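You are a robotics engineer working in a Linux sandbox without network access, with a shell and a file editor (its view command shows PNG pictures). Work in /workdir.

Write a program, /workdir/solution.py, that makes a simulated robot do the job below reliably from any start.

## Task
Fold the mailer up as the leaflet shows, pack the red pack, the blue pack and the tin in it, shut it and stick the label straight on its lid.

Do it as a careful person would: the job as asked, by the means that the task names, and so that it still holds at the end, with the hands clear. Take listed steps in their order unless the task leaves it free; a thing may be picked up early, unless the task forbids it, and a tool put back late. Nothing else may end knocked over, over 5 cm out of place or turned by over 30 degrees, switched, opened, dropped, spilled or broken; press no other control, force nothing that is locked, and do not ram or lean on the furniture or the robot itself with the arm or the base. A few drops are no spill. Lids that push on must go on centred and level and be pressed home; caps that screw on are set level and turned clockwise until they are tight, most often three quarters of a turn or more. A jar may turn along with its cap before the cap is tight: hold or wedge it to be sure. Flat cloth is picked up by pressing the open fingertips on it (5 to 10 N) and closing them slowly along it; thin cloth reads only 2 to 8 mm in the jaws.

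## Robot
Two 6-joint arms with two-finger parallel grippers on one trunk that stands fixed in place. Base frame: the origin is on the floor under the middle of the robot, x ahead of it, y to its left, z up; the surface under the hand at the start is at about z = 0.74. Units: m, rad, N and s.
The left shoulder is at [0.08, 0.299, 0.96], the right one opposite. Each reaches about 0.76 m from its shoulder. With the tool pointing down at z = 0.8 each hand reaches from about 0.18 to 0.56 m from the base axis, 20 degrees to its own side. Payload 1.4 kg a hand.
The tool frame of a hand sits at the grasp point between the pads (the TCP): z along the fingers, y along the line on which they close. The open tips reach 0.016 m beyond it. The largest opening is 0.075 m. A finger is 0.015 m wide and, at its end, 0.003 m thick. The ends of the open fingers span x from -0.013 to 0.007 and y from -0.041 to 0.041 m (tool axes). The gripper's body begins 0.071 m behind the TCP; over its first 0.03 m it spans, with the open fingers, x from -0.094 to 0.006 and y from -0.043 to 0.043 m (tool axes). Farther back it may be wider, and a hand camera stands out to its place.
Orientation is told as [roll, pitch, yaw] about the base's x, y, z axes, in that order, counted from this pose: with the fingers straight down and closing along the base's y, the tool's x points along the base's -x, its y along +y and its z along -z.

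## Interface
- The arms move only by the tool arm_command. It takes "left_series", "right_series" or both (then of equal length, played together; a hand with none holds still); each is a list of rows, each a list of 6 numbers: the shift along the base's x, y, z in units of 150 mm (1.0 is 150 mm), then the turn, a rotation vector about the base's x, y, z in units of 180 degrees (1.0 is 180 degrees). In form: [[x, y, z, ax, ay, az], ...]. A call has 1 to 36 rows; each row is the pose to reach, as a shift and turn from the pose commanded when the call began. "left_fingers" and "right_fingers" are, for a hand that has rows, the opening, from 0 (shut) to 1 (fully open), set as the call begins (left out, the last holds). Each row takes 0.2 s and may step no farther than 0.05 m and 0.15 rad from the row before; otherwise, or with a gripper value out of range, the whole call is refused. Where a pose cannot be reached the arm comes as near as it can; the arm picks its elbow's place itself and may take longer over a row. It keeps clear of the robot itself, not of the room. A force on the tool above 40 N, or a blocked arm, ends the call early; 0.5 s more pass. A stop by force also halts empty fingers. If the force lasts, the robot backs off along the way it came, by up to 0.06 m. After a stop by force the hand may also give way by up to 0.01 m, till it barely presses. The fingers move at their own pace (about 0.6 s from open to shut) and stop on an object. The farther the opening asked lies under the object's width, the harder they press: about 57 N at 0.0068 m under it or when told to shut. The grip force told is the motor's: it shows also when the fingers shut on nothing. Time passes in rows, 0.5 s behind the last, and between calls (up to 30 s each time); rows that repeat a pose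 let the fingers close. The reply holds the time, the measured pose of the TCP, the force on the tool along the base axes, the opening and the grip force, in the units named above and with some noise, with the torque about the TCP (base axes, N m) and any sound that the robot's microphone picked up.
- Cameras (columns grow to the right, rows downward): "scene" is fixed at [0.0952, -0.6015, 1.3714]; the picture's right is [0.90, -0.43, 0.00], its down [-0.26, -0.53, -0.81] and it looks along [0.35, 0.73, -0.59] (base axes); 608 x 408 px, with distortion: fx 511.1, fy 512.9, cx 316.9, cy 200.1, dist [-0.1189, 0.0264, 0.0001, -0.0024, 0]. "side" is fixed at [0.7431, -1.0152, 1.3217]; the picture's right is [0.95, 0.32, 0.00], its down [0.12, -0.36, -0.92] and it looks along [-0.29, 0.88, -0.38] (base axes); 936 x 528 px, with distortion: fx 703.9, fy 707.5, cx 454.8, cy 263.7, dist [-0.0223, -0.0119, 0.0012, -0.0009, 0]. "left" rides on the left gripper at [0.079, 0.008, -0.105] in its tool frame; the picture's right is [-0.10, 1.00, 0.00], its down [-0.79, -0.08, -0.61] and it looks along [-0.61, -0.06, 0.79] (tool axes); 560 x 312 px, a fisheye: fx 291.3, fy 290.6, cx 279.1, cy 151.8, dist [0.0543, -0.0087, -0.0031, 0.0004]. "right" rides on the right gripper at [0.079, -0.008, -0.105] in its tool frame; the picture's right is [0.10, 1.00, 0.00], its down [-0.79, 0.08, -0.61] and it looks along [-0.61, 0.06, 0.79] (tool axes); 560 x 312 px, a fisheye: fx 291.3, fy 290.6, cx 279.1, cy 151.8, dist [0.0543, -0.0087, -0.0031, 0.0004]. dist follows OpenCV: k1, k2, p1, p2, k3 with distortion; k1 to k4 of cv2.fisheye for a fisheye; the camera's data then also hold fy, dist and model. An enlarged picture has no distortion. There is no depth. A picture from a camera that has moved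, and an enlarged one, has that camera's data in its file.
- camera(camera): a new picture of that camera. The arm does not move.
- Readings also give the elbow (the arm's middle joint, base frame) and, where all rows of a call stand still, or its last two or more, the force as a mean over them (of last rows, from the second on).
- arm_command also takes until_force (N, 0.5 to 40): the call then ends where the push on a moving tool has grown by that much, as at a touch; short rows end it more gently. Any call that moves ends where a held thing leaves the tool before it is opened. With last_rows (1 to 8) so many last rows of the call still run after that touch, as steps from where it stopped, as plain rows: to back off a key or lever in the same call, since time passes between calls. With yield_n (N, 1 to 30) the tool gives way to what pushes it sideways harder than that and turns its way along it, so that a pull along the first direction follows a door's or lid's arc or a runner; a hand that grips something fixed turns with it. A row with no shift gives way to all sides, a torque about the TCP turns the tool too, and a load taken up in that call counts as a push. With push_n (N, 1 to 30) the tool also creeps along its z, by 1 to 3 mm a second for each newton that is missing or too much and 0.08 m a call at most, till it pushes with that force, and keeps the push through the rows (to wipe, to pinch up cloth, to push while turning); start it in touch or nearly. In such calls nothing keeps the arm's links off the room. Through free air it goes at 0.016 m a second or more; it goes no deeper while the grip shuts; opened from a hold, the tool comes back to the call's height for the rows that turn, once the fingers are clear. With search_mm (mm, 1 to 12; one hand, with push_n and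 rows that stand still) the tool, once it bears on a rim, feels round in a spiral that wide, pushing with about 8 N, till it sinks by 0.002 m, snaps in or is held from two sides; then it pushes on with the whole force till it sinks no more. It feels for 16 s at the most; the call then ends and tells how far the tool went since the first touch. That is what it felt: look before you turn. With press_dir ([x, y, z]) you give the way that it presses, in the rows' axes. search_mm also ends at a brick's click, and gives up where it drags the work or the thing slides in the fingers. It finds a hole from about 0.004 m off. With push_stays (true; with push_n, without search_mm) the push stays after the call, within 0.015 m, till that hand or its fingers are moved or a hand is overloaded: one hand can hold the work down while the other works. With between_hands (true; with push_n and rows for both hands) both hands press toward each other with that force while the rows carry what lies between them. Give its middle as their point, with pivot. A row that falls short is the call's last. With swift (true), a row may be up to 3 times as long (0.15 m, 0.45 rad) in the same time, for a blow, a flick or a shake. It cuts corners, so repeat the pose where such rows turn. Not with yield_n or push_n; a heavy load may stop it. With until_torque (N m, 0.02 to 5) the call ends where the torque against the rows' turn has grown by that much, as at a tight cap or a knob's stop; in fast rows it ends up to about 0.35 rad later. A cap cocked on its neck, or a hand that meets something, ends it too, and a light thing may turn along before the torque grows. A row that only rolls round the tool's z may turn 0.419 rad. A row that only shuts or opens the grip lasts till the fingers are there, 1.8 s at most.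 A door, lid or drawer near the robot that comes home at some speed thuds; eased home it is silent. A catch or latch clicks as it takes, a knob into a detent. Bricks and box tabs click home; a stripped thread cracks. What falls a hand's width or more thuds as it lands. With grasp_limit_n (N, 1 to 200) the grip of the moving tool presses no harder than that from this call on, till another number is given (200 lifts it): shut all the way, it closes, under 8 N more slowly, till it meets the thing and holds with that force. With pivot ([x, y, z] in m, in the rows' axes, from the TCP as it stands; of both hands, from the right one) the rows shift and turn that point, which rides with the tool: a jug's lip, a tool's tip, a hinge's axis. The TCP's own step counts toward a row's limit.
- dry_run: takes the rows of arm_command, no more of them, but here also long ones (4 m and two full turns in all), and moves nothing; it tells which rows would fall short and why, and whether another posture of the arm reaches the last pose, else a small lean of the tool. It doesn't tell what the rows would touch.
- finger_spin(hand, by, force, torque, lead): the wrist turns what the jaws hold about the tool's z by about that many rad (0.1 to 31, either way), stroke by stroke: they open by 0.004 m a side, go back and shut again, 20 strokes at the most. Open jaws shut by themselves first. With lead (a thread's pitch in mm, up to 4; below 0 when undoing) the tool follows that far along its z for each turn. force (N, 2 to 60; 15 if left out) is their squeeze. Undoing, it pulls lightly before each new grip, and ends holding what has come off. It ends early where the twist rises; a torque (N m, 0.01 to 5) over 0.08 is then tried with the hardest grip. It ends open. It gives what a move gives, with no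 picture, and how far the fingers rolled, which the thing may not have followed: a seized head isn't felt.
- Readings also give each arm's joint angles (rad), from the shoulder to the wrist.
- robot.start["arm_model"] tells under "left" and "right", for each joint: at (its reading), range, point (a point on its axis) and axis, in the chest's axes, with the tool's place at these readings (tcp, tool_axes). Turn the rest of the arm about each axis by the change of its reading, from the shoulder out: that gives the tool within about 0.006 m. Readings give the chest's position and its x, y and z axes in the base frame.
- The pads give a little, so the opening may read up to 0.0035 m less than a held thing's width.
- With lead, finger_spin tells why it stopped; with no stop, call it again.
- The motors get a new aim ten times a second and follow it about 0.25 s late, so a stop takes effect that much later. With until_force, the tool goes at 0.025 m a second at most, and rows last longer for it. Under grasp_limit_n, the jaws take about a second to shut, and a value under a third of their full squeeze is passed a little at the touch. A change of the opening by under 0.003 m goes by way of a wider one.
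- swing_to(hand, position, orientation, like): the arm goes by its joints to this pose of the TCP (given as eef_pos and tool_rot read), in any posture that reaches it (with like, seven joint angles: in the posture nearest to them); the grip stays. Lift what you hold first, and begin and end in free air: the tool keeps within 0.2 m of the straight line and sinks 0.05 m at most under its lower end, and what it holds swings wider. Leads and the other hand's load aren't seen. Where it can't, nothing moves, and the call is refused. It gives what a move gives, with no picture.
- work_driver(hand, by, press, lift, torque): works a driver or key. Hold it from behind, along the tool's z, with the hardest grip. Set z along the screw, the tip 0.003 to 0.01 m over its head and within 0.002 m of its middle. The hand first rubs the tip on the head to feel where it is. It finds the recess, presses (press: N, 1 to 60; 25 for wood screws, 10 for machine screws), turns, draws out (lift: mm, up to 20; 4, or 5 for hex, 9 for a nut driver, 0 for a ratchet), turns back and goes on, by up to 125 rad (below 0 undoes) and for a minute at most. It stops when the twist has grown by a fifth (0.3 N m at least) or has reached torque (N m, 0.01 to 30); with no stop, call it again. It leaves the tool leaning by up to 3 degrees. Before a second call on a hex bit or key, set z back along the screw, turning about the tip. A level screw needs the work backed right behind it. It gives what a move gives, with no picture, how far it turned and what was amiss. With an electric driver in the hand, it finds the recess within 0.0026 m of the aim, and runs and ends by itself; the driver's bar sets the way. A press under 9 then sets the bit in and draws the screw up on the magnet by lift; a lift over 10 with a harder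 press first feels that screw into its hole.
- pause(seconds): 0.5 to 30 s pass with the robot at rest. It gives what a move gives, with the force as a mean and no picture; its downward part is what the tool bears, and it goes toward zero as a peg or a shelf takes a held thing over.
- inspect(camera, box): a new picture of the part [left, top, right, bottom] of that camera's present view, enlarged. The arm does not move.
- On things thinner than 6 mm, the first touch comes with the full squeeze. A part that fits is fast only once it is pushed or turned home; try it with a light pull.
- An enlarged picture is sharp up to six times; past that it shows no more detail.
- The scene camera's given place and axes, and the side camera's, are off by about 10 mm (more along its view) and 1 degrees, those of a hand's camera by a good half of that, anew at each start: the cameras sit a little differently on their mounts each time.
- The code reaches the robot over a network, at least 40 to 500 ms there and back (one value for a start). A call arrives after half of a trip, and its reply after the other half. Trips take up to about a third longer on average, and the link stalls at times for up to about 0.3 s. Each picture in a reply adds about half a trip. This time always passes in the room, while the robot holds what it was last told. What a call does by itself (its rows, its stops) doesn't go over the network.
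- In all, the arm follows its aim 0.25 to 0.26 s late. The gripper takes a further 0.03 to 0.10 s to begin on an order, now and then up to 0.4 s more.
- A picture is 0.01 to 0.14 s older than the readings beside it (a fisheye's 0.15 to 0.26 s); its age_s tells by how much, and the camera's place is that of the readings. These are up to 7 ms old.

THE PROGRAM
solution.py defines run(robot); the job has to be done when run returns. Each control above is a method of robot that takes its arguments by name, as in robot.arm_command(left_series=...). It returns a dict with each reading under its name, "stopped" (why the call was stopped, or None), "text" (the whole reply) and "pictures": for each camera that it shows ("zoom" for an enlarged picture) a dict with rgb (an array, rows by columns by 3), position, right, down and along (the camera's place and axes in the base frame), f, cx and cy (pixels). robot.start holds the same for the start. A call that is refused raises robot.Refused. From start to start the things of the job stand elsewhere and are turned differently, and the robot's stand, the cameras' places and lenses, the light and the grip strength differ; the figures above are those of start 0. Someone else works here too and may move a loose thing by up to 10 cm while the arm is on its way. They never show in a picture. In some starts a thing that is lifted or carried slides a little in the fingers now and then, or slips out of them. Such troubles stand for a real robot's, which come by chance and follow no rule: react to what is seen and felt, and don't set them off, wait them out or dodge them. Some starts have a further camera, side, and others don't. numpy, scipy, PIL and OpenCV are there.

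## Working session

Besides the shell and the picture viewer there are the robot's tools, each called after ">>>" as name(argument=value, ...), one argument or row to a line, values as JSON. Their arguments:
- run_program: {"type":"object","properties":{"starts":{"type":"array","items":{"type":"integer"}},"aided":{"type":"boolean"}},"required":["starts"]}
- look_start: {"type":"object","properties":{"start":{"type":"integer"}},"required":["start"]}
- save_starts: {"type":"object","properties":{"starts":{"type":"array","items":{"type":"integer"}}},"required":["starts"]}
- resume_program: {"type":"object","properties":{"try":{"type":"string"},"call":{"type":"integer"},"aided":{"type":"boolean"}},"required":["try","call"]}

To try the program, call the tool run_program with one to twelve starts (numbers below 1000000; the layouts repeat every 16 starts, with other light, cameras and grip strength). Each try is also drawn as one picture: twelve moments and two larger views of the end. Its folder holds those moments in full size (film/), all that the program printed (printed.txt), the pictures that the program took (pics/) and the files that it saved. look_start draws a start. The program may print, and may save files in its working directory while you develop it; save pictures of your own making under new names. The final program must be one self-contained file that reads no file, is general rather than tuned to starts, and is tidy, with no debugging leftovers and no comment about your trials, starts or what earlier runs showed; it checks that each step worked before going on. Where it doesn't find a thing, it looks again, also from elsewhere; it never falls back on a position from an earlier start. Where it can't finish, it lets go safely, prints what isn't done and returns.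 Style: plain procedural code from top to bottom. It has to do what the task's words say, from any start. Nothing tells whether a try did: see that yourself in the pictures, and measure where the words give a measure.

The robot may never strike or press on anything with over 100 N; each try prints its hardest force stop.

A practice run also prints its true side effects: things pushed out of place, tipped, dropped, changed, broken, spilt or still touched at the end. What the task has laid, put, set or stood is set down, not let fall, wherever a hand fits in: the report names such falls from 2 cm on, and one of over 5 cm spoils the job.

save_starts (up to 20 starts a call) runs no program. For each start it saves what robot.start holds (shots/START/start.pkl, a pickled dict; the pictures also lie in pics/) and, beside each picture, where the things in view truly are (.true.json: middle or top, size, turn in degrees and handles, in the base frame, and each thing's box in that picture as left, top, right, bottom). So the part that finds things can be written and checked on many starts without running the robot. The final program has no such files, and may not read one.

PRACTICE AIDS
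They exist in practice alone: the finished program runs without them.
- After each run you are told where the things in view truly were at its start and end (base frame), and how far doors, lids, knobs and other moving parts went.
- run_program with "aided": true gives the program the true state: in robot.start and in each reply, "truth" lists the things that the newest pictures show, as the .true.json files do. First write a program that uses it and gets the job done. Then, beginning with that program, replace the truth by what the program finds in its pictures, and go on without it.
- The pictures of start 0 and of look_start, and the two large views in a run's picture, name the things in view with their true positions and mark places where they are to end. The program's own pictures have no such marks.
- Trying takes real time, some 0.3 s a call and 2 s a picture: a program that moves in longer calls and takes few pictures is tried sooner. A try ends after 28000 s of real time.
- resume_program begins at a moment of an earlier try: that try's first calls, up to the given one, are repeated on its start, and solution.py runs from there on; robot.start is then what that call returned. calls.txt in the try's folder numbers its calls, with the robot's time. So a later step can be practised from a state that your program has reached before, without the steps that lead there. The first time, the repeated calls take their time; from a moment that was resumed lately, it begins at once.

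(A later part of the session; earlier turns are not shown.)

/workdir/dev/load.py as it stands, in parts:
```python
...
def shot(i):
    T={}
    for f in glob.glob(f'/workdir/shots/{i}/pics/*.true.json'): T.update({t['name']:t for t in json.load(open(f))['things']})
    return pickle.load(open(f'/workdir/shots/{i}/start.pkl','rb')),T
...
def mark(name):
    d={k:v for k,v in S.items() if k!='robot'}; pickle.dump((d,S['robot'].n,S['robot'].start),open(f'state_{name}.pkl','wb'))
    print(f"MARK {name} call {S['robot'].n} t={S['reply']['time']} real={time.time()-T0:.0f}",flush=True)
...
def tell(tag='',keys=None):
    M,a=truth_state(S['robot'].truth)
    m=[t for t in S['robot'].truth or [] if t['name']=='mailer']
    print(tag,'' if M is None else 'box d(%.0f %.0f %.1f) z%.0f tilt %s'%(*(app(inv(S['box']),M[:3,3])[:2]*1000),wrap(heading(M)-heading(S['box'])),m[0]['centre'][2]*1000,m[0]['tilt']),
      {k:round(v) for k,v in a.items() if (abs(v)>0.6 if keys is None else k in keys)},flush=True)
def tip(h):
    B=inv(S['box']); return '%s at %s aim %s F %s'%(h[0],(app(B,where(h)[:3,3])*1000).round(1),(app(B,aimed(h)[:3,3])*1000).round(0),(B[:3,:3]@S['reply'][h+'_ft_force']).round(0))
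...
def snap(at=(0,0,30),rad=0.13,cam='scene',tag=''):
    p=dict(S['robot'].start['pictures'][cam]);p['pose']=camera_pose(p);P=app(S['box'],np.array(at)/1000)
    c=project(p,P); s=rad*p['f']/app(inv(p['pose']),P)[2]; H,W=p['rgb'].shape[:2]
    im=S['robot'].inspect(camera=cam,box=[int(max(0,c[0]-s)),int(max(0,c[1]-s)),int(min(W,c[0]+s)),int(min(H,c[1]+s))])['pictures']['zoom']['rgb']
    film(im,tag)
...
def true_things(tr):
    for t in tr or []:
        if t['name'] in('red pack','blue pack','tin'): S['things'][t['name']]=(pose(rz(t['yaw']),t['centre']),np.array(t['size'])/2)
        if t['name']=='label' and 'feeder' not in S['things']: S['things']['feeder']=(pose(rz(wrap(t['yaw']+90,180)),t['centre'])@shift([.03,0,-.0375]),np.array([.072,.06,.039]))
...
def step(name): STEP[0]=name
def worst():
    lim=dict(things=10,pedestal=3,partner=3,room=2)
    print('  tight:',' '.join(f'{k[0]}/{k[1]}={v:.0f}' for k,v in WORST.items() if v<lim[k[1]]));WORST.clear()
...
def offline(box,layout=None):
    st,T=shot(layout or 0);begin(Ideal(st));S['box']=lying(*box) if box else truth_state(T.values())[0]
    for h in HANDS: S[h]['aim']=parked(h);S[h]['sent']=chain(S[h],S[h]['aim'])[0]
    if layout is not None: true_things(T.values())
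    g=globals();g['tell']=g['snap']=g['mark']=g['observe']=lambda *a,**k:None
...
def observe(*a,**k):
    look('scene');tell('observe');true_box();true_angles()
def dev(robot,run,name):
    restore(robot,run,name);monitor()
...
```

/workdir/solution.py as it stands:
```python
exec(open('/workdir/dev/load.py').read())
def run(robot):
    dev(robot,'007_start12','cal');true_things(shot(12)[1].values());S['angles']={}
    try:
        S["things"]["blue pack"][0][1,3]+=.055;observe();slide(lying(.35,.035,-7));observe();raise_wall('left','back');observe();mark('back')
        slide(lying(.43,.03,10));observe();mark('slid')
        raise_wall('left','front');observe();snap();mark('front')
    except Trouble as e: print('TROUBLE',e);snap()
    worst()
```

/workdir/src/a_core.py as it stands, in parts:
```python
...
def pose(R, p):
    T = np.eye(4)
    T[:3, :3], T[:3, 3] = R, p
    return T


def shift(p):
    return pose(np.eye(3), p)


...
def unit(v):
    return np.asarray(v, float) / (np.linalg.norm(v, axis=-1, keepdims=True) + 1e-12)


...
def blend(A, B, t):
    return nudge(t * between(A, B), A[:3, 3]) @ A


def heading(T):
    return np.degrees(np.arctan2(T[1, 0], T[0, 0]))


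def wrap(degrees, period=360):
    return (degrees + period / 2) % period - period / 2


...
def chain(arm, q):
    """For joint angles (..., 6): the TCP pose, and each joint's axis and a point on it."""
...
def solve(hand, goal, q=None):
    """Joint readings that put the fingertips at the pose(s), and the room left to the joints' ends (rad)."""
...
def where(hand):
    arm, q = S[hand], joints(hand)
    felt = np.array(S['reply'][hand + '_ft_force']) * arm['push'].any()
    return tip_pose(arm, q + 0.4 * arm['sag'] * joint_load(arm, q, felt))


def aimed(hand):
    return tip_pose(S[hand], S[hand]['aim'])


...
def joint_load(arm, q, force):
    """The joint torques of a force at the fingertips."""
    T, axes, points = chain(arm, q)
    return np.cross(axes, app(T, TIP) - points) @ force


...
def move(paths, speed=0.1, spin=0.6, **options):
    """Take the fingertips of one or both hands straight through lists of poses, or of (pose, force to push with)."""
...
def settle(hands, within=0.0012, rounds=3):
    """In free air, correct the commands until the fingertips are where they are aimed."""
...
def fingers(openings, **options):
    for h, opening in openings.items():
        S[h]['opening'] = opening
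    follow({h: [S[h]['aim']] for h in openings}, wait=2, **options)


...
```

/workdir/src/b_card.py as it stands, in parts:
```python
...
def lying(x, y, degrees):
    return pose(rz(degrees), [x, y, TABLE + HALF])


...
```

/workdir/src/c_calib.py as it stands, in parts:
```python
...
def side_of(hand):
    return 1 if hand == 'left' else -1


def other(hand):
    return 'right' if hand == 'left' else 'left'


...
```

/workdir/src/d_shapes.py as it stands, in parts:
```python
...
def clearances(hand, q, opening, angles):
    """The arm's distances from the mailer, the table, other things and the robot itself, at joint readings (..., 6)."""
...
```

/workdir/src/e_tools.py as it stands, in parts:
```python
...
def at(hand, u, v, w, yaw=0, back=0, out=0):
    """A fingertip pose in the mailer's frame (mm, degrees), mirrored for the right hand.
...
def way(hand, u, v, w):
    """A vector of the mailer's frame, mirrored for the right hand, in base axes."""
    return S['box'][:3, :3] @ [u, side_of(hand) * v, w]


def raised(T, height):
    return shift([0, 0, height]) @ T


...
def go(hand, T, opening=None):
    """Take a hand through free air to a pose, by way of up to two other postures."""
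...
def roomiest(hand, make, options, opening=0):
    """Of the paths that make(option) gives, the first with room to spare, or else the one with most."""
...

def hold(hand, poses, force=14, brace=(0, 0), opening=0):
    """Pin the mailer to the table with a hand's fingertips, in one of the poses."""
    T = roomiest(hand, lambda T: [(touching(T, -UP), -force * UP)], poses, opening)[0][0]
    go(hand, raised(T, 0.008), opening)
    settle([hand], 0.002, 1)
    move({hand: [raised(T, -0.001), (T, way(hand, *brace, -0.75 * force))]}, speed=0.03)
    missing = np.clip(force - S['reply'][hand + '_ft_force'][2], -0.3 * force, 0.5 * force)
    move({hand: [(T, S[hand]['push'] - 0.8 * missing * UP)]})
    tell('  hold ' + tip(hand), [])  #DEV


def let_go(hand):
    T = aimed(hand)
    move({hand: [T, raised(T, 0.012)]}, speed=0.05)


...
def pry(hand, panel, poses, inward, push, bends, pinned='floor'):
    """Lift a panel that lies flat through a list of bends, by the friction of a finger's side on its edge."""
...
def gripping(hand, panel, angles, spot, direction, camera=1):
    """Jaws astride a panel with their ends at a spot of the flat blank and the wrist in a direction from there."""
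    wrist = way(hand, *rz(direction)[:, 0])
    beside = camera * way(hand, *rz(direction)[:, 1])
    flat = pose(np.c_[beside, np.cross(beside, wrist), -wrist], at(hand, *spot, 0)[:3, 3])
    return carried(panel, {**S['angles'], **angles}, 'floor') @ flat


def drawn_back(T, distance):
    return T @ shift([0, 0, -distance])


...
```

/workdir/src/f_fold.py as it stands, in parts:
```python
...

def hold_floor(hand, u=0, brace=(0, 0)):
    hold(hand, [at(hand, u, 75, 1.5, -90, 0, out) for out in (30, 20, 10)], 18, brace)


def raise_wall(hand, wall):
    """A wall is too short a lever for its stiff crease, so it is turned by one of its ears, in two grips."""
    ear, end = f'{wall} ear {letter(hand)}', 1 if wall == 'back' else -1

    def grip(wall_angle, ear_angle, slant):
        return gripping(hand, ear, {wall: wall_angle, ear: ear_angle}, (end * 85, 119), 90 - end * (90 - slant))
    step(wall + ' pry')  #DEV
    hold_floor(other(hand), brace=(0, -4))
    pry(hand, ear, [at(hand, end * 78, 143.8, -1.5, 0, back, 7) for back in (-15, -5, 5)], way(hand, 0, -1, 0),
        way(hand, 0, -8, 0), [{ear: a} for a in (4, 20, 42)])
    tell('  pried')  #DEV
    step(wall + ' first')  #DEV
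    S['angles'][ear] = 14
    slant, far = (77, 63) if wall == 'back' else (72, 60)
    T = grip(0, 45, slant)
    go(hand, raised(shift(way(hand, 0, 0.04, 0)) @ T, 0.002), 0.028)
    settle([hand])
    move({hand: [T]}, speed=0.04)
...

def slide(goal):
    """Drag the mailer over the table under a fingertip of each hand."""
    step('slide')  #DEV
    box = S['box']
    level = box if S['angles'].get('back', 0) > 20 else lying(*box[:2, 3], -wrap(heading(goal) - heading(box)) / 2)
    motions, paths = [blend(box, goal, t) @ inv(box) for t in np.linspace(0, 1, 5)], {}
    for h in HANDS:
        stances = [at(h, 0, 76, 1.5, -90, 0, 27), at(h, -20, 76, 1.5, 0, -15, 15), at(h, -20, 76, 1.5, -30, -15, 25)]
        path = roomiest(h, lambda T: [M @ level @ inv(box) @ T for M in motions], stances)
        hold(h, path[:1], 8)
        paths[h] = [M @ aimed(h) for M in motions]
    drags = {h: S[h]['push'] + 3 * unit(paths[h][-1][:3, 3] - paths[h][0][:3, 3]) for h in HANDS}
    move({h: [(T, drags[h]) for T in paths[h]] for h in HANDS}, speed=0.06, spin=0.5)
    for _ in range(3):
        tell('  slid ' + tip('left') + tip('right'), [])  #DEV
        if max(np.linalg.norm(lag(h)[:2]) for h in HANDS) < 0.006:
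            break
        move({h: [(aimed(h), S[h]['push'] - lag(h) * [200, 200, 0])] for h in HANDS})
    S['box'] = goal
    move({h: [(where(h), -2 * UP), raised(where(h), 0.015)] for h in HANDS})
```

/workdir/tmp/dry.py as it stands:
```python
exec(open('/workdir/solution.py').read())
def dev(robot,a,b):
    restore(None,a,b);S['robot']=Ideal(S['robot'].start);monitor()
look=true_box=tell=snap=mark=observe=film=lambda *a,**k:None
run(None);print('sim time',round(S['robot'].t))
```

```bash
cd /workdir && cat > tmp/e3.py <<'E'
exec(open('/workdir/dev/load.py').read())
offline((.43,.03,10));S['right']['opening']=0
for hp in[(0,75,1.5,-90,0,30),(0,85,1.5,-90,0,33),(-20,75,1.5,0,-15,40),(-20,125,1.5,0,-15,25)]:
  S['right']['aim']=solve('right',at('right',*hp))[0];S['right']['push']=-15*UP+way('right',0,-4,0)
  o=[]
  for roll in(22,35):
    for back in(-15,0):
        T=at('left',-78,133,36,0,back,-roll);q,r=solve('left',T);t=q+joint_load(S['left'],q,way('left',0,-6,-5))/STIFFNESS
        o+=[(roll,back,round(float(r),2),(clearances('left',np.array([q,t]),0,{})['partner']*1000).round().tolist())]
  print(hp,o)
print(app(inv(S['box']),chain(S['left'],q)[2])*1000,app(inv(S['box']),chain(S['right'],S['right']['aim'])[2])*1000)
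E
python3 tmp/e3.py
```

```text
(0, 75, 1.5, -90, 0, 30) [(22, -15, 0.76, [48.0, 35.0]), (22, 0, 0.51, [47.0, 37.0]), (35, -15, 0.49, [10.0, 5.0]), (35, 0, 0.26, [2.0, -8.0])]
(0, 85, 1.5, -90, 0, 33) [(22, -15, 0.76, [65.0, 53.0]), (22, 0, 0.51, [59.0, 48.0]), (35, -15, 0.49, [20.0, 13.0]), (35, 0, 0.26, [15.0, 3.0])]
(-20, 75, 1.5, 0, -15, 40) [(22, -15, 0.76, [118.0, 104.0]), (22, 0, 0.51, [115.0, 104.0]), (35, -15, 0.49, [71.0, 62.0]), (35, 0, 0.26, [71.0, 58.0])]
(-20, 125, 1.5, 0, -15, 25) [(22, -15, 0.76, [122.0, 108.0]), (22, 0, 0.51, [132.0, 119.0]), (35, -15, 0.49, [86.0, 71.0]), (35, 0, 0.26, [88.0, 74.0])]
[[-317.18  330.19  177.6 ]
 [-303.52  315.65  218.5 ]
 [-159.64  162.58  378.35]
 [ -10.48    3.81  251.24]
 [  -9.36    2.74  167.33]
 [ -33.52   48.61  156.4 ]] [[-421.37 -260.69  177.6 ]
 [-401.6  -257.82  218.5 ]
 [-228.56 -233.22  416.35]
 [ -48.86 -207.74  241.15]
 [  12.6  -199.02  184.79]
 [ -15.01 -189.8   140.59]]
```

```bash
cd /workdir && python3 - <<'E'
s=open('src/f_fold.py').read()
s=s.replace("""def hold_floor(hand, u=0, brace=(0, 0)):
    hold(hand, [at(hand, u, 75, 1.5, -90, 0, out) for out in (30, 20, 10)], 18, brace)""","""def hold_floor(hand, brace=(0, 0)):
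    hold(hand, [at(hand, -20, 75, 1.5, 0, -15, 30), at(hand, 0, 75, 1.5, -90, 0, 30)], 18, brace)""").replace("(4, 20, 42)","(4, 20, 38)")
open('src/f_fold.py','w').write(s)
E
python3 tmp/dry.py
```

```text
   roomiest slide 0
   go right 4 0
  tight: slide/pedestal=-3 back pry/partner=3 back first/room=0 back over/things=-0 back over/pedestal=-4 front first/pedestal=-6 front second/pedestal=-2 front over/things=4 front over/room=0
sim time 161
```

>>> resume_program(
  try="007_start12",
  call=52,
  aided=true,
)

```text
start 12: the program ran to its end; ended at 182 s after 44 calls; force stops 0; side effects: mailer left back ear is still touched; mailer left dust is still touched; picture: runs/042_start12/film.png
truly, at the start (base frame, m): mailer middle [0.352, 0.043, 0.741], turned -74.0 degrees; red pack middle [0.355, 0.411, 0.751], turned -101.0 degrees; mailer inside top [0.356, 0.044, 0.743], turned -74.0 degrees; blue pack middle [0.44, 0.308, 0.751], turned 23.0 degrees; tin middle [0.558, 0.309, 0.75], turned 139.0 degrees; label middle [0.511, -0.24, 0.815], turned -55.0 degrees; mailer right front ear middle [0.304, -0.093, 0.741], turned to -0.0 degrees (shut 90.0, open 0.0); mailer front wall middle [0.27, 0.02, 0.741], turned to 0.0 degrees (shut 90.0, open 0.0); mailer right outer wall middle [0.387, -0.077, 0.741], turned to -0.0 degrees (shut 90.0, open 0.0); mailer right wall top middle [0.396, -0.108, 0.741], turned to 0.0 degrees (shut 90.0, open 0.0); mailer right inner wall middle [0.404, -0.139, 0.741], turned to 0.0 degrees (shut 90.0, open 0.0); mailer left inner wall middle [0.3, 0.225, 0.741], turned to 0.0 degrees (shut 90.0, open 0.0); mailer left wall top middle [0.309, 0.194, 0.741], turned to 0.0 degrees (shut 90.0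, open 0.0); mailer left front ear middle [0.239, 0.133, 0.741], turned to -0.0 degrees (shut 90.0, open 0.0); mailer left outer wall middle [0.318, 0.163, 0.741], turned to -0.0 degrees (shut 90.0, open 0.0); mailer right back ear middle [0.465, -0.046, 0.741], turned to 0.0 degrees (shut 90.0, open 0.0)
truly, at the end (base frame, m): mailer middle [0.339, 0.041, 0.743], turned -83.0 degrees; red pack middle [0.355, 0.411, 0.751], turned -101.0 degrees; mailer inside top [0.343, 0.042, 0.745], turned -83.0 degrees; blue pack middle [0.44, 0.308, 0.751], turned 23.0 degrees; tin middle [0.558, 0.309, 0.75], turned 139.0 degrees; label middle [0.511, -0.24, 0.815], turned -55.0 degrees; mailer left back ear middle [0.381, 0.164, 0.773], turned to 4.8 degrees (shut 90.0, open 0.0); mailer left outer wall middle [0.323, 0.165, 0.746], turned to -0.0 degrees (shut 90.0, open 0.0); mailer left wall top middle [0.318, 0.197, 0.746], turned to -0.0 degrees (shut 90.0, open 0.0); mailer left inner wall middle [0.314, 0.229, 0.747], turned to -0.0 degrees (shut 90.0, open 0.0); mailer left lid wing middle [0.409, 0.154, 0.855], turned to -15.4 degrees (shut 90.0, open 0.0); mailer back wall middle [0.398, 0.048, 0.772], turned to 83.1 degrees (shut 90.0, open 0.0); mailer left front ear middle [0.24, 0.146, 0.746], turned to 0.0 degrees (shut 90.0, open 0.0); mailer lid middle [0.417, 0.049, 0.854], turned to -9.2 degrees (shut 90.0, open 0.0); mailer right lid wing middle [0.431, -0.056, 0.853], turned to 0.1 degrees (shut 90.0, open 0.0); mailer right inner wall middle [0.363, -0.146, 0.742], turned to -0.0 degrees (shut 90.0, open 0.0)
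truly, parts that move: mailer right front ear turns from 90 (shut) to 0 (open) degrees: -0 at the start, -0 to 1.4 on the way, 1.3 at the end; mailer front wall turns from 90 (shut) to 0 (open) degrees: 0 at the start, 0 to 0.2 on the way, 0.2 at the end; mailer right outer wall turns from 90 (shut) to 0 (open) degrees: -0 at the start, -0 to 1.8 on the way, 1.2 at the end; mailer right wall top turns from 90 (shut) to 0 (open) degrees: 0 at the start, 0 to 0 on the way, -0 at the end; mailer right inner wall turns from 90 (shut) to 0 (open) degrees: 0 at the start, 0 to 0 on the way, -0 at the end; mailer left inner wall turns from 90 (shut) to 0 (open) degrees: 0 at the start, 0 to 0 on the way, -0 at the end; mailer left wall top turns from 90 (shut) to 0 (open) degrees: 0 at the start, 0 to 0 on the way, -0 at the end; mailer left front ear turns from 90 (shut) to 0 (open) degrees: -0 at the start, -0 to -0 on the way, 0 at the end
observe box d(-2 3 0.6) z741 tilt 0 {}
  hold l at [ 3.  76.8  5. ] aim [ 6. 76.  4.] F [-1.  1.  9.] box d(-2 3 0.7) z741 tilt 0 {}
  hold r at [ -7.4 -75.6   4.8] aim [ -6. -76.   4.] F [ 0. -1. 10.] box d(-2 3 0.7) z741 tilt 0 {}
  slid l at [14.7 73.7  4.9] aim [29. 64.  4.] F [-4.  3.  6.]r at [-24.3 -72.    5.3] aim [-40. -72.   4.] F [ 4. -1.  8.] box d(-3 3 -2.8) z741 tilt 0 {}
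  slid l at [55. 54.  7.] aim [29. 64.  4.] F [-2.  1. -0.]r at [-26.8 -70.8   4.9] aim [-40. -72.   4.] F [ 5. -2. 10.] box d(-4 3 -3.4) z741 tilt 0 {}
  slid l at [48.3 56.5  4.9] aim [29. 64.  4.] F [1. 1. 3.]r at [-33.2 -69.9   3.8] aim [-40. -72.   4.] F [ 6. -1. 11.] box d(-7 4 -3.6) z741 tilt 0 {}
observe box d(-6 6 18.6) z742 tilt 0 {}
  hold r at [-23.  -72.7   3.7] aim [-20. -75.   4.] F [-0. -5. 18.] box d(-2 4 0.7) z741 tilt 0 {}
  engaged 0.7 l at [ 76.9 145.1   1. ] aim [ 78. 146.   1.] F [-0.  8.  1.] box d(-1 4 0.4) z741 tilt 0 {}
  lifted l at [ 79.6 129.9  36.5] aim [ 78. 135.  34.] F [-0.  7.  4.] box d(0 3 -0.2) z741 tilt 0 {'back ear L': 42}
  pried box d(0 3 -0.4) z741 tilt 0 {'back ear L': 17}
  under l at [ 83.8 113.   16.5] aim [ 85. 111.  19.] F [ 1.  1. -1.] box d(0 4 -0.4) z741 tilt 0 {'back ear L': 25}
  shut 2.1 l at [ 83.7 109.7  19. ] aim [ 85. 111.  19.] F [1. 1. 1.] box d(-1 4 -0.4) z741 tilt 0 {'back ear L': 44}
  turned l at [ 52.  109.2  33.8] aim [ 51. 110.  35.] F [2. 0. 4.] box d(-1 4 -0.1) z741 tilt 0 {'back ear L': 50}
  released box d(-1 4 -0.1) z741 tilt 0 {'back ear L': 26}
  shut 2.1 l at [ 67.  113.   29.1] aim [ 70. 113.  30.] F [-0.  1. -0.] box d(1 3 -0.8) z741 tilt 0 {'back ear L': 41}
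  upright l at [ 63.9 119.9  27.1] aim [ 59. 119.  28.] F [2. 2. 1.] box d(1 3 -0.8) z744 tilt 1 {'back ear L': 3, 'wing L': -17, 'front ear R': 1, 'outer R': 2}
TROUBLE the left hand cannot reach [0.36 0.16 0.76]
  tight:
```

```bash
cd /workdir && ./last 60 | cut -c1-200 | head -26
```

```text
/workdir/runs/042_start12/ 01:00
observe box d(-2 3 0.6) z741 tilt 0 {}
  hold l at [ 3.  76.8  5. ] aim [ 6. 76.  4.] F [-1.  1.  9.] box d(-2 3 0.7) z741 tilt 0 {}
  hold r at [ -7.4 -75.6   4.8] aim [ -6. -76.   4.] F [ 0. -1. 10.] box d(-2 3 0.7) z741 tilt 0 {}
  slid l at [14.7 73.7  4.9] aim [29. 64.  4.] F [-4.  3.  6.]r at [-24.3 -72.    5.3] aim [-40. -72.   4.] F [ 4. -1.  8.] box d(-3 3 -2.8) z741 tilt 0 {}
  slid l at [55. 54.  7.] aim [29. 64.  4.] F [-2.  1. -0.]r at [-26.8 -70.8   4.9] aim [-40. -72.   4.] F [ 5. -2. 10.] box d(-4 3 -3.4) z741 tilt 0 {}
  slid l at [48.3 56.5  4.9] aim [29. 64.  4.] F [1. 1. 3.]r at [-33.2 -69.9   3.8] aim [-40. -72.   4.] F [ 6. -1. 11.] box d(-7 4 -3.6) z741 tilt 0 {}
observe box d(-6 6 18.6) z742 tilt 0 {}
  hold r at [-23.  -72.7   3.7] aim [-20. -75.   4.] F [-0. -5. 18.] box d(-2 4 0.7) z741 tilt 0 {}
  engaged 0.7 l at [ 76.9 145.1   1. ] aim [ 78. 146.   1.] F [-0.  8.  1.] box d(-1 4 0.4) z741 tilt 0 {}
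  lifted l at [ 79.6 129.9  36.5] aim [ 78. 135.  34.] F [-0.  7.  4.] box d(0 3 -0.2) z741 tilt 0 {'back ear L': 42}
  pried box d(0 3 -0.4) z741 tilt 0 {'back ear L': 17}
  under l at [ 83.8 113.   16.5] aim [ 85. 111.  19.] F [ 1.  1. -1.] box d(0 4 -0.4) z741 tilt 0 {'back ear L': 25}
  shut 2.1 l at [ 83.7 109.7  19. ] aim [ 85. 111.  19.] F [1. 1. 1.] box d(-1 4 -0.4) z741 tilt 0 {'back ear L': 44}
  turned l at [ 52.  109.2  33.8] aim [ 51. 110.  35.] F [2. 0. 4.] box d(-1 4 -0.1) z741 tilt 0 {'back ear L': 50}
  released box d(-1 4 -0.1) z741 tilt 0 {'back ear L': 26}
  shut 2.1 l at [ 67.  113.   29.1] aim [ 70. 113.  30.] F [-0.  1. -0.] box d(1 3 -0.8) z741 tilt 0 {'back ear L': 41}
  upright l at [ 63.9 119.9  27.1] aim [ 59. 119.  28.] F [2. 2. 1.] box d(1 3 -0.8) z744 tilt 1 {'back ear L': 3, 'wing L': -17, 'front ear R': 1, 'outer R': 2}
TROUBLE the left hand cannot reach [0.36 0.16 0.76]
  tight: 
```

```bash
cd /workdir && python3 - <<'E'
s=open('src/f_fold.py').read()
s=s[:s.index("def slide(")]+'''def slide(goal):
    """Drag the mailer over the table under a fingertip of each hand."""
    step('slide')  #DEV
    box = S['box']
    motions, paths = [blend(box, goal, t) @ inv(box) for t in np.linspace(0, 1, 5)], {}
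    for h in HANDS:
        stances = [at(h, -10, 135, 1.5, 0, -12, 0), at(h, 0, 135, 1.5, -90, 0, 10), at(h, -20, 135, 1.5, 0, -20, 15)]
        path = roomiest(h, lambda T: [M @ T for M in motions], stances)
        hold(h, path[:1], 10)
        poses = [M @ aimed(h) for M in motions]
        drags = 4.5 * unit(np.gradient([T[:3, 3] for T in poses], axis=0))
        paths[h] = [(T, S[h]['push'] + drag) for T, drag in zip(poses, drags)]
    move(paths, speed=0.06, spin=0.5)
    for _ in range(3):
        tell('  slid ' + tip('left') + tip('right'), [])  #DEV
        if max(np.linalg.norm(lag(h)[:2]) for h in HANDS) < 0.008:
            break
        move({h: [(aimed(h), S[h]['push'] - lag(h) * [120, 120, 0])] for h in HANDS})
    S['box'] = goal
    move({h: [(where(h), -3 * UP), raised(where(h), 0.015)] for h in HANDS})
'''
open('src/f_fold.py','w').write(s)
E
sed -i "s/observe();raise_wall('left','back')/observe();mark('flat');raise_wall('left','back')/" solution.py; python3 tmp/dry.py
```

```text
   roomiest slide 3
  tight: slide/pedestal=-5 back pry/partner=3 back first/room=0 back over/things=-0 back over/pedestal=-4 front first/pedestal=-6 front second/pedestal=-2 front over/things=4 front over/room=0
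sim time 162
```

>>> resume_program(
  try="007_start12",
  call=52,
  aided=true,
)

```text
start 12: the program ran to its end; ended at 114 s after 12 calls; force stops 0; side effects: mailer right side is still touched; mailer left side is still touched; picture: runs/043_start12/film.png
truly, at the start (base frame, m): mailer middle [0.352, 0.043, 0.741], turned -74.0 degrees; red pack middle [0.355, 0.411, 0.751], turned -101.0 degrees; mailer inside top [0.356, 0.044, 0.743], turned -74.0 degrees; blue pack middle [0.44, 0.308, 0.751], turned 23.0 degrees; tin middle [0.558, 0.309, 0.75], turned 139.0 degrees; label middle [0.511, -0.24, 0.815], turned -55.0 degrees; mailer right front ear middle [0.304, -0.093, 0.741], turned to -0.0 degrees (shut 90.0, open 0.0); mailer front wall middle [0.27, 0.02, 0.741], turned to 0.0 degrees (shut 90.0, open 0.0); mailer right outer wall middle [0.387, -0.077, 0.741], turned to -0.0 degrees (shut 90.0, open 0.0); mailer right wall top middle [0.396, -0.108, 0.741], turned to 0.0 degrees (shut 90.0, open 0.0); mailer right inner wall middle [0.404, -0.139, 0.741], turned to 0.0 degrees (shut 90.0, open 0.0); mailer left inner wall middle [0.3, 0.225, 0.741], turned to 0.0 degrees (shut 90.0, open 0.0); mailer left wall top middle [0.309, 0.194, 0.741], turned to 0.0 degrees (shut 90.0, open 0.0); mailer left front ear middle [0.239, 0.133, 0.741], turned to -0.0 degrees (shut 90.0, open 0.0); mailer left outer wall middle [0.318, 0.163, 0.741], turned to -0.0 degrees (shut 90.0, open 0.0); mailer right back ear middle [0.465, -0.046, 0.741], turned to 0.0 degrees (shut 90.0, open 0.0)
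truly, at the end (base frame, m): mailer middle [0.357, 0.041, 0.741], turned -89.0 degrees; red pack middle [0.355, 0.411, 0.751], turned -101.0 degrees; mailer inside top [0.361, 0.041, 0.743], turned -89.0 degrees; blue pack middle [0.44, 0.308, 0.751], turned 23.0 degrees; tin middle [0.558, 0.309, 0.75], turned 139.0 degrees; label middle [0.511, -0.24, 0.815], turned -55.0 degrees; mailer left outer wall middle [0.354, 0.166, 0.741], turned to -0.0 degrees (shut 90.0, open 0.0); mailer left wall top middle [0.353, 0.199, 0.742], turned to 0.5 degrees (shut 90.0, open 0.0); mailer right outer wall middle [0.359, -0.084, 0.741], turned to -0.0 degrees (shut 90.0, open 0.0); mailer right wall top middle [0.36, -0.116, 0.741], turned to 0.5 degrees (shut 90.0, open 0.0); mailer left inner wall middle [0.352, 0.23, 0.742], turned to -0.0 degrees (shut 90.0, open 0.0); mailer right front ear middle [0.275, -0.078, 0.742], turned to 0.0 degrees (shut 90.0, open 0.0); mailer right inner wall middle [0.361, -0.148, 0.742], turned to -0.0 degrees (shut 90.0, open 0.0); mailer left back ear middle [0.438, 0.161, 0.742], turned to 0.1 degrees (shut 90.0, open 0.0); mailer left front ear middle [0.27, 0.157, 0.742], turned to 0.0 degrees (shut 90.0, open 0.0); mailer right back ear middle [0.443, -0.074, 0.742], turned to 0.0 degrees (shut 90.0, open 0.0)
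truly, parts that move: mailer right front ear turns from 90 (shut) to 0 (open) degrees: -0 at the start, -0 to -0 on the way, 0 at the end; mailer front wall turns from 90 (shut) to 0 (open) degrees: 0 at the start, 0 to 0 on the way, 0 at the end; mailer right outer wall turns from 90 (shut) to 0 (open) degrees: -0 at the start, -0 to -0 on the way, -0 at the end; mailer right wall top turns from 90 (shut) to 0 (open) degrees: 0 at the start, 0 to 0.5 on the way, 0.5 at the end; mailer right inner wall turns from 90 (shut) to 0 (open) degrees: 0 at the start, 0 to 0 on the way, -0 at the end; mailer left inner wall turns from 90 (shut) to 0 (open) degrees: 0 at the start, 0 to 0 on the way, -0 at the end; mailer left wall top turns from 90 (shut) to 0 (open) degrees: 0 at the start, 0 to 0.5 on the way, 0.5 at the end; mailer left front ear turns from 90 (shut) to 0 (open) degrees: -0 at the start, -0 to -0 on the way, 0 at the end
observe box d(-2 3 0.6) z741 tilt 0 {}
   roomiest slide 3
  hold l at [-11.9 136.2   3.6] aim [-10. 135.   3.] F [ 0.  1. 11.] box d(-2 3 0.6) z741 tilt 0 {}
  hold r at [ -13.5 -134.1    3.1] aim [ -10. -135.    3.] F [-2.  1. 12.] box d(-2 3 0.7) z741 tilt 0 {}
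  slid l at [ 17.7 134.6   3. ] aim [ 37. 125.   3.] F [-5.  1. 11.]r at [ -46.9 -122.9    3.6] aim [ -67. -125.    3.] F [ 4. -2. 10.] box d(-2 3 -10.0) z742 tilt 0 {}
   [call 63] {'right hand out of reach, approached as far as the arm can': "row 1 (row 1: the arm would meet the robot's body; short by 0.015 m and 0.052 rad)"}
TROUBLE the arm stopped (right hand out of reach, approached as far as the arm can: row 1 (row 1: the arm would meet the robot's body; short by 0.015 m and 0.052 rad))
  tight: slide/pedestal=-13
```

```bash
cd /workdir && ./last 60 | cut -c1-170 | grep -v -e engaged -e lifted -e under -e hold| head -24
```

```text
/workdir/runs/043_start12/ 01:02
observe box d(-2 3 0.6) z741 tilt 0 {}
   roomiest slide 3
  slid l at [ 17.7 134.6   3. ] aim [ 37. 125.   3.] F [-5.  1. 11.]r at [ -46.9 -122.9    3.6] aim [ -67. -125.    3.] F [ 4. -2. 10.] box d(-2 3 -10.0) z742 tilt 0 {}
   [call 63] {'right hand out of reach, approached as far as the arm can': "row 1 (row 1: the arm would meet the robot's body; short by 0.015 m and 0.052 rad)"}
TROUBLE the arm stopped (right hand out of reach, approached as far as the arm can: row 1 (row 1: the arm would meet the robot's body; short by 0.015 m and 0.052 rad))
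  tight: slide/pedestal=-13
```

```bash
cd /workdir && cat > src/f_fold.py <<'E'
# ---------------------------------------------------------------- the front and back walls

def letter(side):
    return side[0].upper()


def hold_floor(hand, side, brace=(0, 0)):
    stances = [at(side, -20, 75, 1.5, 0, -15, 30), at(side, 0, 75, 1.5, -90, 0, 30), at(side, 20, 75, 1.5, 180, 15, 30)]
    hold(hand, stances[:2 if S['angles'].get('back') else 3], 18, way(side, *brace, 0))


def stand_by(hand):
    let_go(hand)
    go(hand, pose(rx(-15 * side_of(hand)) @ ry(-10) @ DOWN, [0.36, S['box'][1, 3] + 0.24 * side_of(hand), TABLE + 0.15]))


def lift_ear(hand, side, wall):
    step(wall + ' pry')  #DEV
    ear, u = f'{wall} ear {letter(side)}', 78 if wall == 'back' else -78
    hold_floor(other(hand), other(side), (0, -4))
    stances = [at(side, u, 143.8, -1.5, yaw, back, 7) for yaw, back in ((0, -15), (0, -5), (0, 5), (180, 15), (180, 0))]
    pry(hand, ear, stances, way(side, 0, -1, 0), way(side, 0, -8, 0), [{ear: a} for a in (4, 20, 38)])
    S['angles'][ear] = 16


def ear_grip(side, wall, wall_angle, ear_angle, slant, camera=1):
    ear, end = f'{wall} ear {letter(side)}', 1 if wall == 'back' else -1
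    return gripping(side, ear, {wall: wall_angle, ear: ear_angle}, (end * 85, 119), 90 - end * (90 - slant), camera)


def scoop(hand, side, T):
    """Slip the lower finger under a slightly raised flap, and pinch it."""
    go(hand, shift(way(side, 0, 0.04, 0.002)) @ T, 0.028)
    settle([hand])
    move({hand: [T]}, speed=0.04)
    fingers({hand: 0})


def release(hand, opening=0.03, distance=0.035):
    fingers({hand: opening})
    move({hand: [drawn_back(aimed(hand), distance)]})


def carry_by_ear(hand, side, wall, route):
    step(wall + ' carry')  #DEV

    def make(option):
        ends = [place @ inv(S['box']) @ ear_grip(side, wall, 0, 45, *option) for place in (S['box'], route[-1])]
        return [ends[0], *(place @ inv(S['box']) @ ear_grip(side, wall, 0, 55, *option) for place in route)]
    path = roomiest(hand, make, [(slant, camera) for camera in (1, -1) for slant in (90, 100, 80, 110)])
    scoop(hand, side, path[0])
    let_go(other(hand), 0.04)
    move({hand: path}, speed=0.08)
    settle([hand], 0.003, 1)
    S['box'] = route[-1]
    release(hand)


def raise_wall(hand, wall):
    """A wall is too short a lever for its stiff crease, so it is turned by one of its ears, in two grips."""
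    step(wall + ' first')  #DEV
    ear = f'{wall} ear {letter(hand)}'
    hold_floor(other(hand), other(hand))
    slant = 77 if wall == 'back' else 72
    scoop(hand, hand, ear_grip(hand, wall, 0, 45, slant))
    move({hand: [(ear_grip(hand, wall, a, 50, slant), -3 * UP) for a in np.linspace(0, 62, 6)]}, wait=12)
    tell('  turned ' + tip(hand))  #DEV
    move({hand: [ear_grip(hand, wall, a, 35, slant) for a in (48, 35)]})
    release(hand)
    S['angles'].update({wall: 35, ear: 25})
    step(wall + ' second')  #DEV
    slant = 51 if wall == 'back' else 28
    T = ear_grip(hand, wall, 35, 42, slant)
    go(hand, drawn_back(T, 0.035), 0.04)
    move({hand: [T]}, speed=0.06)
    fingers({hand: 0})
    move({hand: [(ear_grip(hand, wall, a, b, slant), -3 * UP) for a, b in np.linspace((35, 42), (85, 0), 5)]})
    tell('  upright ' + tip(hand))  #DEV
    S['angles'].update({wall: 85, ear: 0})
    stand_by(other(hand))
    step(wall + ' over')  #DEV
    move({hand: [(ear_grip(hand, wall, a, 0, slant), -6 * UP) for a in np.linspace(85, 146, 6)]}, wait=15)
    snap()  #DEV
    tell('  over ' + tip(hand))  #DEV
    move({hand: [ear_grip(hand, wall, a, 0, slant) for a in np.linspace(146, 88, 6)[1:]]})
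    release(hand, 0.025, 0.05)
    S['angles'].update({wall: 88, ear: 12})
E
python3 - <<'E'
s=open('/workdir/src/e_tools.py').read()
s=s.replace("def hold(hand, poses, force=14, brace=(0, 0), opening=0):","def hold(hand, poses, force=14, brace=0, opening=0):").replace("(T, way(hand, *brace, -0.75 * force))","(T, brace - 0.75 * force * UP)")
s=s.replace("def let_go(hand):","def let_go(hand, height=0.012):").replace("[T, raised(T, 0.012)]}, speed=0.05)","[T, raised(T, height)]})")
open('/workdir/src/e_tools.py','w').write(s)
E
cat > solution.py <<'E'
exec(open('/workdir/dev/load.py').read())
def to(*g): return [blend(S['box'],lying(*g),t) for t in(.33,.66,1)]
def run(robot):
    dev(robot,'007_start12','cal');true_things(shot(12)[1].values());S['angles']={}
    try:
        observe();lift_ear('left','left','back');carry_by_ear('left','left','back',to(.35,.0,-8));observe();raise_wall('left','back');observe();mark('back')
        lift_ear('left','left','front');carry_by_ear('left','left','front',to(.425,.0,9));observe();mark('slid')
        raise_wall('left','front');observe();snap();mark('front')
    except Trouble as e: print('TROUBLE',e);snap()
    worst()
E
python3 tmp/dry.py
```

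```text
   roomiest front pry 5
  tight: back carry/things=10 back first/room=1 back second/things=7 back over/things=-14 back over/pedestal=-3 front pry/partner=2 front first/pedestal=-8 front second/pedestal=-5 front over/room=0
sim time 167
```

```bash
cd /workdir && cat >> dev/load.py <<'E'
def dev_shift(name,xy):
    P=S['things'][name][0];T=pose(rz(wrap(heading(P)+20,180)-20)@DOWN,[*P[:2,3],TABLE+.005]);G=pose(T[:3,:3],[*xy,TABLE+.005])
    go('left',raised(T,.04),.075);move({'left':[T]});fingers({'left':0});move({'left':[raised(T,.04),raised(G,.04),G]});fingers({'left':.07});move({'left':[raised(G,.05)]});P[:2,3]=xy
E
sed -i "s/observe();lift_ear('left','left','back')/observe();dev_shift('blue pack',(.47,.42));lift_ear('left','left','back')/; s/to(.35,.0,-8)/to(.35,.04,-7)/; s/to(.425,.0,9)/to(.425,.03,10)/" solution.py; python3 tmp/dry.py
```

```text
   roomiest front pry 5
  tight: /things=-13 back first/room=0 back over/pedestal=-4 front pry/partner=3 front first/pedestal=-11 front second/pedestal=-6 front over/things=8 front over/room=0
sim time 179
```

>>> resume_program(
  try="007_start12",
  call=52,
  aided=true,
)

```text
start 12: the program ran to its end; ended at 260 s after 79 calls; force stops 0; side effects: mailer is still touched; picture: runs/044_start12/film.png
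truly, at the start (base frame, m): mailer middle [0.352, 0.043, 0.741], turned -74.0 degrees; red pack middle [0.355, 0.411, 0.751], turned -101.0 degrees; mailer inside top [0.356, 0.044, 0.743], turned -74.0 degrees; blue pack middle [0.44, 0.308, 0.751], turned 23.0 degrees; tin middle [0.558, 0.309, 0.75], turned 139.0 degrees; label middle [0.511, -0.24, 0.815], turned -55.0 degrees; mailer right front ear middle [0.304, -0.093, 0.741], turned to -0.0 degrees (shut 90.0, open 0.0); mailer front wall middle [0.27, 0.02, 0.741], turned to 0.0 degrees (shut 90.0, open 0.0); mailer right outer wall middle [0.387, -0.077, 0.741], turned to -0.0 degrees (shut 90.0, open 0.0); mailer right wall top middle [0.396, -0.108, 0.741], turned to 0.0 degrees (shut 90.0, open 0.0); mailer right inner wall middle [0.404, -0.139, 0.741], turned to 0.0 degrees (shut 90.0, open 0.0); mailer left inner wall middle [0.3, 0.225, 0.741], turned to 0.0 degrees (shut 90.0, open 0.0); mailer left wall top middle [0.309, 0.194, 0.741], turned to 0.0 degrees (shut 90.0, open 0.0); mailer left front ear middle [0.239, 0.133, 0.741], turned to -0.0 degrees (shut 90.0, open 0.0); mailer left outer wall middle [0.318, 0.163, 0.741], turned to -0.0 degrees (shut 90.0, open 0.0); mailer right back ear middle [0.465, -0.046, 0.741], turned to 0.0 degrees (shut 90.0, open 0.0)
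truly, at the end (base frame, m): mailer middle [0.412, 0.03, 0.741], turned -81.0 degrees; red pack middle [0.355, 0.411, 0.751], turned -101.0 degrees; mailer inside top [0.416, 0.03, 0.743], turned -81.0 degrees; blue pack middle [0.452, 0.343, 0.751], turned 8.0 degrees; tin middle [0.558, 0.309, 0.75], turned 139.0 degrees; label middle [0.511, -0.24, 0.815], turned -55.0 degrees; mailer left front ear middle [0.311, 0.129, 0.753], turned to 27.3 degrees (shut 90.0, open 0.0); mailer right outer wall middle [0.433, -0.094, 0.742], turned to 0.0 degrees (shut 90.0, open 0.0); mailer right front ear middle [0.348, -0.1, 0.742], turned to 0.9 degrees (shut 90.0, open 0.0); mailer right wall top middle [0.438, -0.125, 0.742], turned to 0.1 degrees (shut 90.0, open 0.0); mailer left wall top middle [0.387, 0.185, 0.742], turned to 0.9 degrees (shut 90.0, open 0.0); mailer left inner wall middle [0.381, 0.216, 0.742], turned to 0.0 degrees (shut 90.0, open 0.0); mailer right back ear middle [0.496, -0.075, 0.768], turned to -1.1 degrees (shut 90.0, open 0.0); mailer left outer wall middle [0.392, 0.153, 0.742], turned to -0.0 degrees (shut 90.0, open 0.0); mailer front wall middle [0.328, 0.016, 0.742], turned to 0.3 degrees (shut 90.0, open 0.0); mailer right inner wall middle [0.443, -0.157, 0.742], turned to 0.1 degrees (shut 90.0, open 0.0)
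truly, parts that move: mailer right front ear turns from 90 (shut) to 0 (open) degrees: -0 at the start, -0 to 1.1 on the way, 0.9 at the end; mailer front wall turns from 90 (shut) to 0 (open) degrees: 0 at the start, 0 to 1.1 on the way, 0.3 at the end; mailer right outer wall turns from 90 (shut) to 0 (open) degrees: -0 at the start, -0 to 0.8 on the way, 0 at the end; mailer right wall top turns from 90 (shut) to 0 (open) degrees: 0 at the start, 0 to 0.1 on the way, 0.1 at the end; mailer right inner wall turns from 90 (shut) to 0 (open) degrees: 0 at the start, 0 to 0.1 on the way, 0.1 at the end; mailer left inner wall turns from 90 (shut) to 0 (open) degrees: 0 at the start, 0 to 0 on the way, 0 at the end; mailer left wall top turns from 90 (shut) to 0 (open) degrees: 0 at the start, 0 to 1.1 on the way, 0.9 at the end; mailer left front ear turns from 90 (shut) to 0 (open) degrees: -0 at the start, -0 to 54.1 on the way, 27.3 at the end
observe box d(-2 3 0.6) z741 tilt 0 {}
  hold r at [-22.4 -72.8   3.7] aim [-20. -75.   4.] F [ 0. -6. 19.] box d(-2 3 0.7) z741 tilt 0 {}
  engaged 0.8 l at [ 74.5 145.9   1.2] aim [ 78. 146.   1.] F [-0.  9. -1.] box d(-1 4 0.3) z741 tilt 0 {}
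  lifted l at [ 75.8 131.1  36.6] aim [ 78. 135.  34.] F [1. 8. 4.] box d(-1 4 0.3) z741 tilt 0 {'back ear L': 42}
observe box d(0 -2 1.3) z742 tilt 0 {'back ear L': 26}
  hold r at [ -1.7 -76.3   4.4] aim [ -0. -75.   4.] F [-1. -3. 19.] box d(-3 2 0.6) z741 tilt 0 {}
  turned l at [ 50.  109.   32.9] aim [ 52. 110.  35.] F [ 1. -0.  3.] box d(-3 3 1.2) z741 tilt 0 {'back ear L': 49}
  upright l at [ 60.2 120.4  24.5] aim [ 59. 119.  28.] F [ 3.  1. -1.] box d(-2 4 0.3) z742 tilt 1 {'back': 83, 'back ear L': 2, 'wing L': -16, 'outer R': 1}
  over l at [ 31.4 119.5  25.2] aim [ 33. 119.  16.] F [ 0.  5. 12.] box d(-9 1 1.3) z747 tilt 4 {'back': 139, 'lid': -9, 'front ear L': 1, 'back ear L': -2, 'outer L': 1, 'top L': 1, 'wing L': -17}
observe box d(-32 25 -17.7) z742 tilt 0 {'back': 76, 'lid': -2, 'front ear L': 1, 'back ear L': 15, 'top L': 1, 'wing L': -6, 'back ear R': -1}
MARK back call 105 t=205.0 real=129
  hold r at [ -1.5 -75.2   4.4] aim [ -0. -75.   4.] F [ 0. -4. 17.] box d(-3 1 0.3) z741 tilt 0 {}
   roomiest front pry -1
  engaged 0.7 l at [-77.3 145.    0.8] aim [-78. 146.  -0.] F [0. 9. 5.] box d(-3 1 0.3) z741 tilt 0 {}
  lifted l at [-82.  131.8  33.9] aim [-78. 135.  33.] F [-2.  7.  5.] box d(-5 0 1.5) z741 tilt 0 {'back': 76, 'front ear L': 38, 'top L': 1, 'front ear R': 1, 'back ear R': -1}
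observe box d(-13 1 -0.7) z742 tilt 0 {'back': 72, 'front ear L': 27, 'back ear L': 15, 'top L': 1, 'wing L': -6, 'front ear R': 1}
MARK slid call 126 t=249.7 real=174
  hold r at [-21.6 -73.7   3.7] aim [-20. -75.   4.] F [-0. -1. 17.] box d(-1 5 0.6) z741 tilt 0 {}
   [call 130] {'left hand out of reach, approached as far as the arm can': "row 7 (row 7: the arm would meet the robot's body; short by 0.006 m and 0.052 rad)"}
TROUBLE the arm stopped (left hand out of reach, approached as far as the arm can: row 7 (row 7: the arm would meet the robot's body; short by 0.006 m and 0.052 rad))
  tight: /things=-13 back first/room=1 back over/pedestal=-6 front pry/partner=-3 front first/pedestal=-18
```

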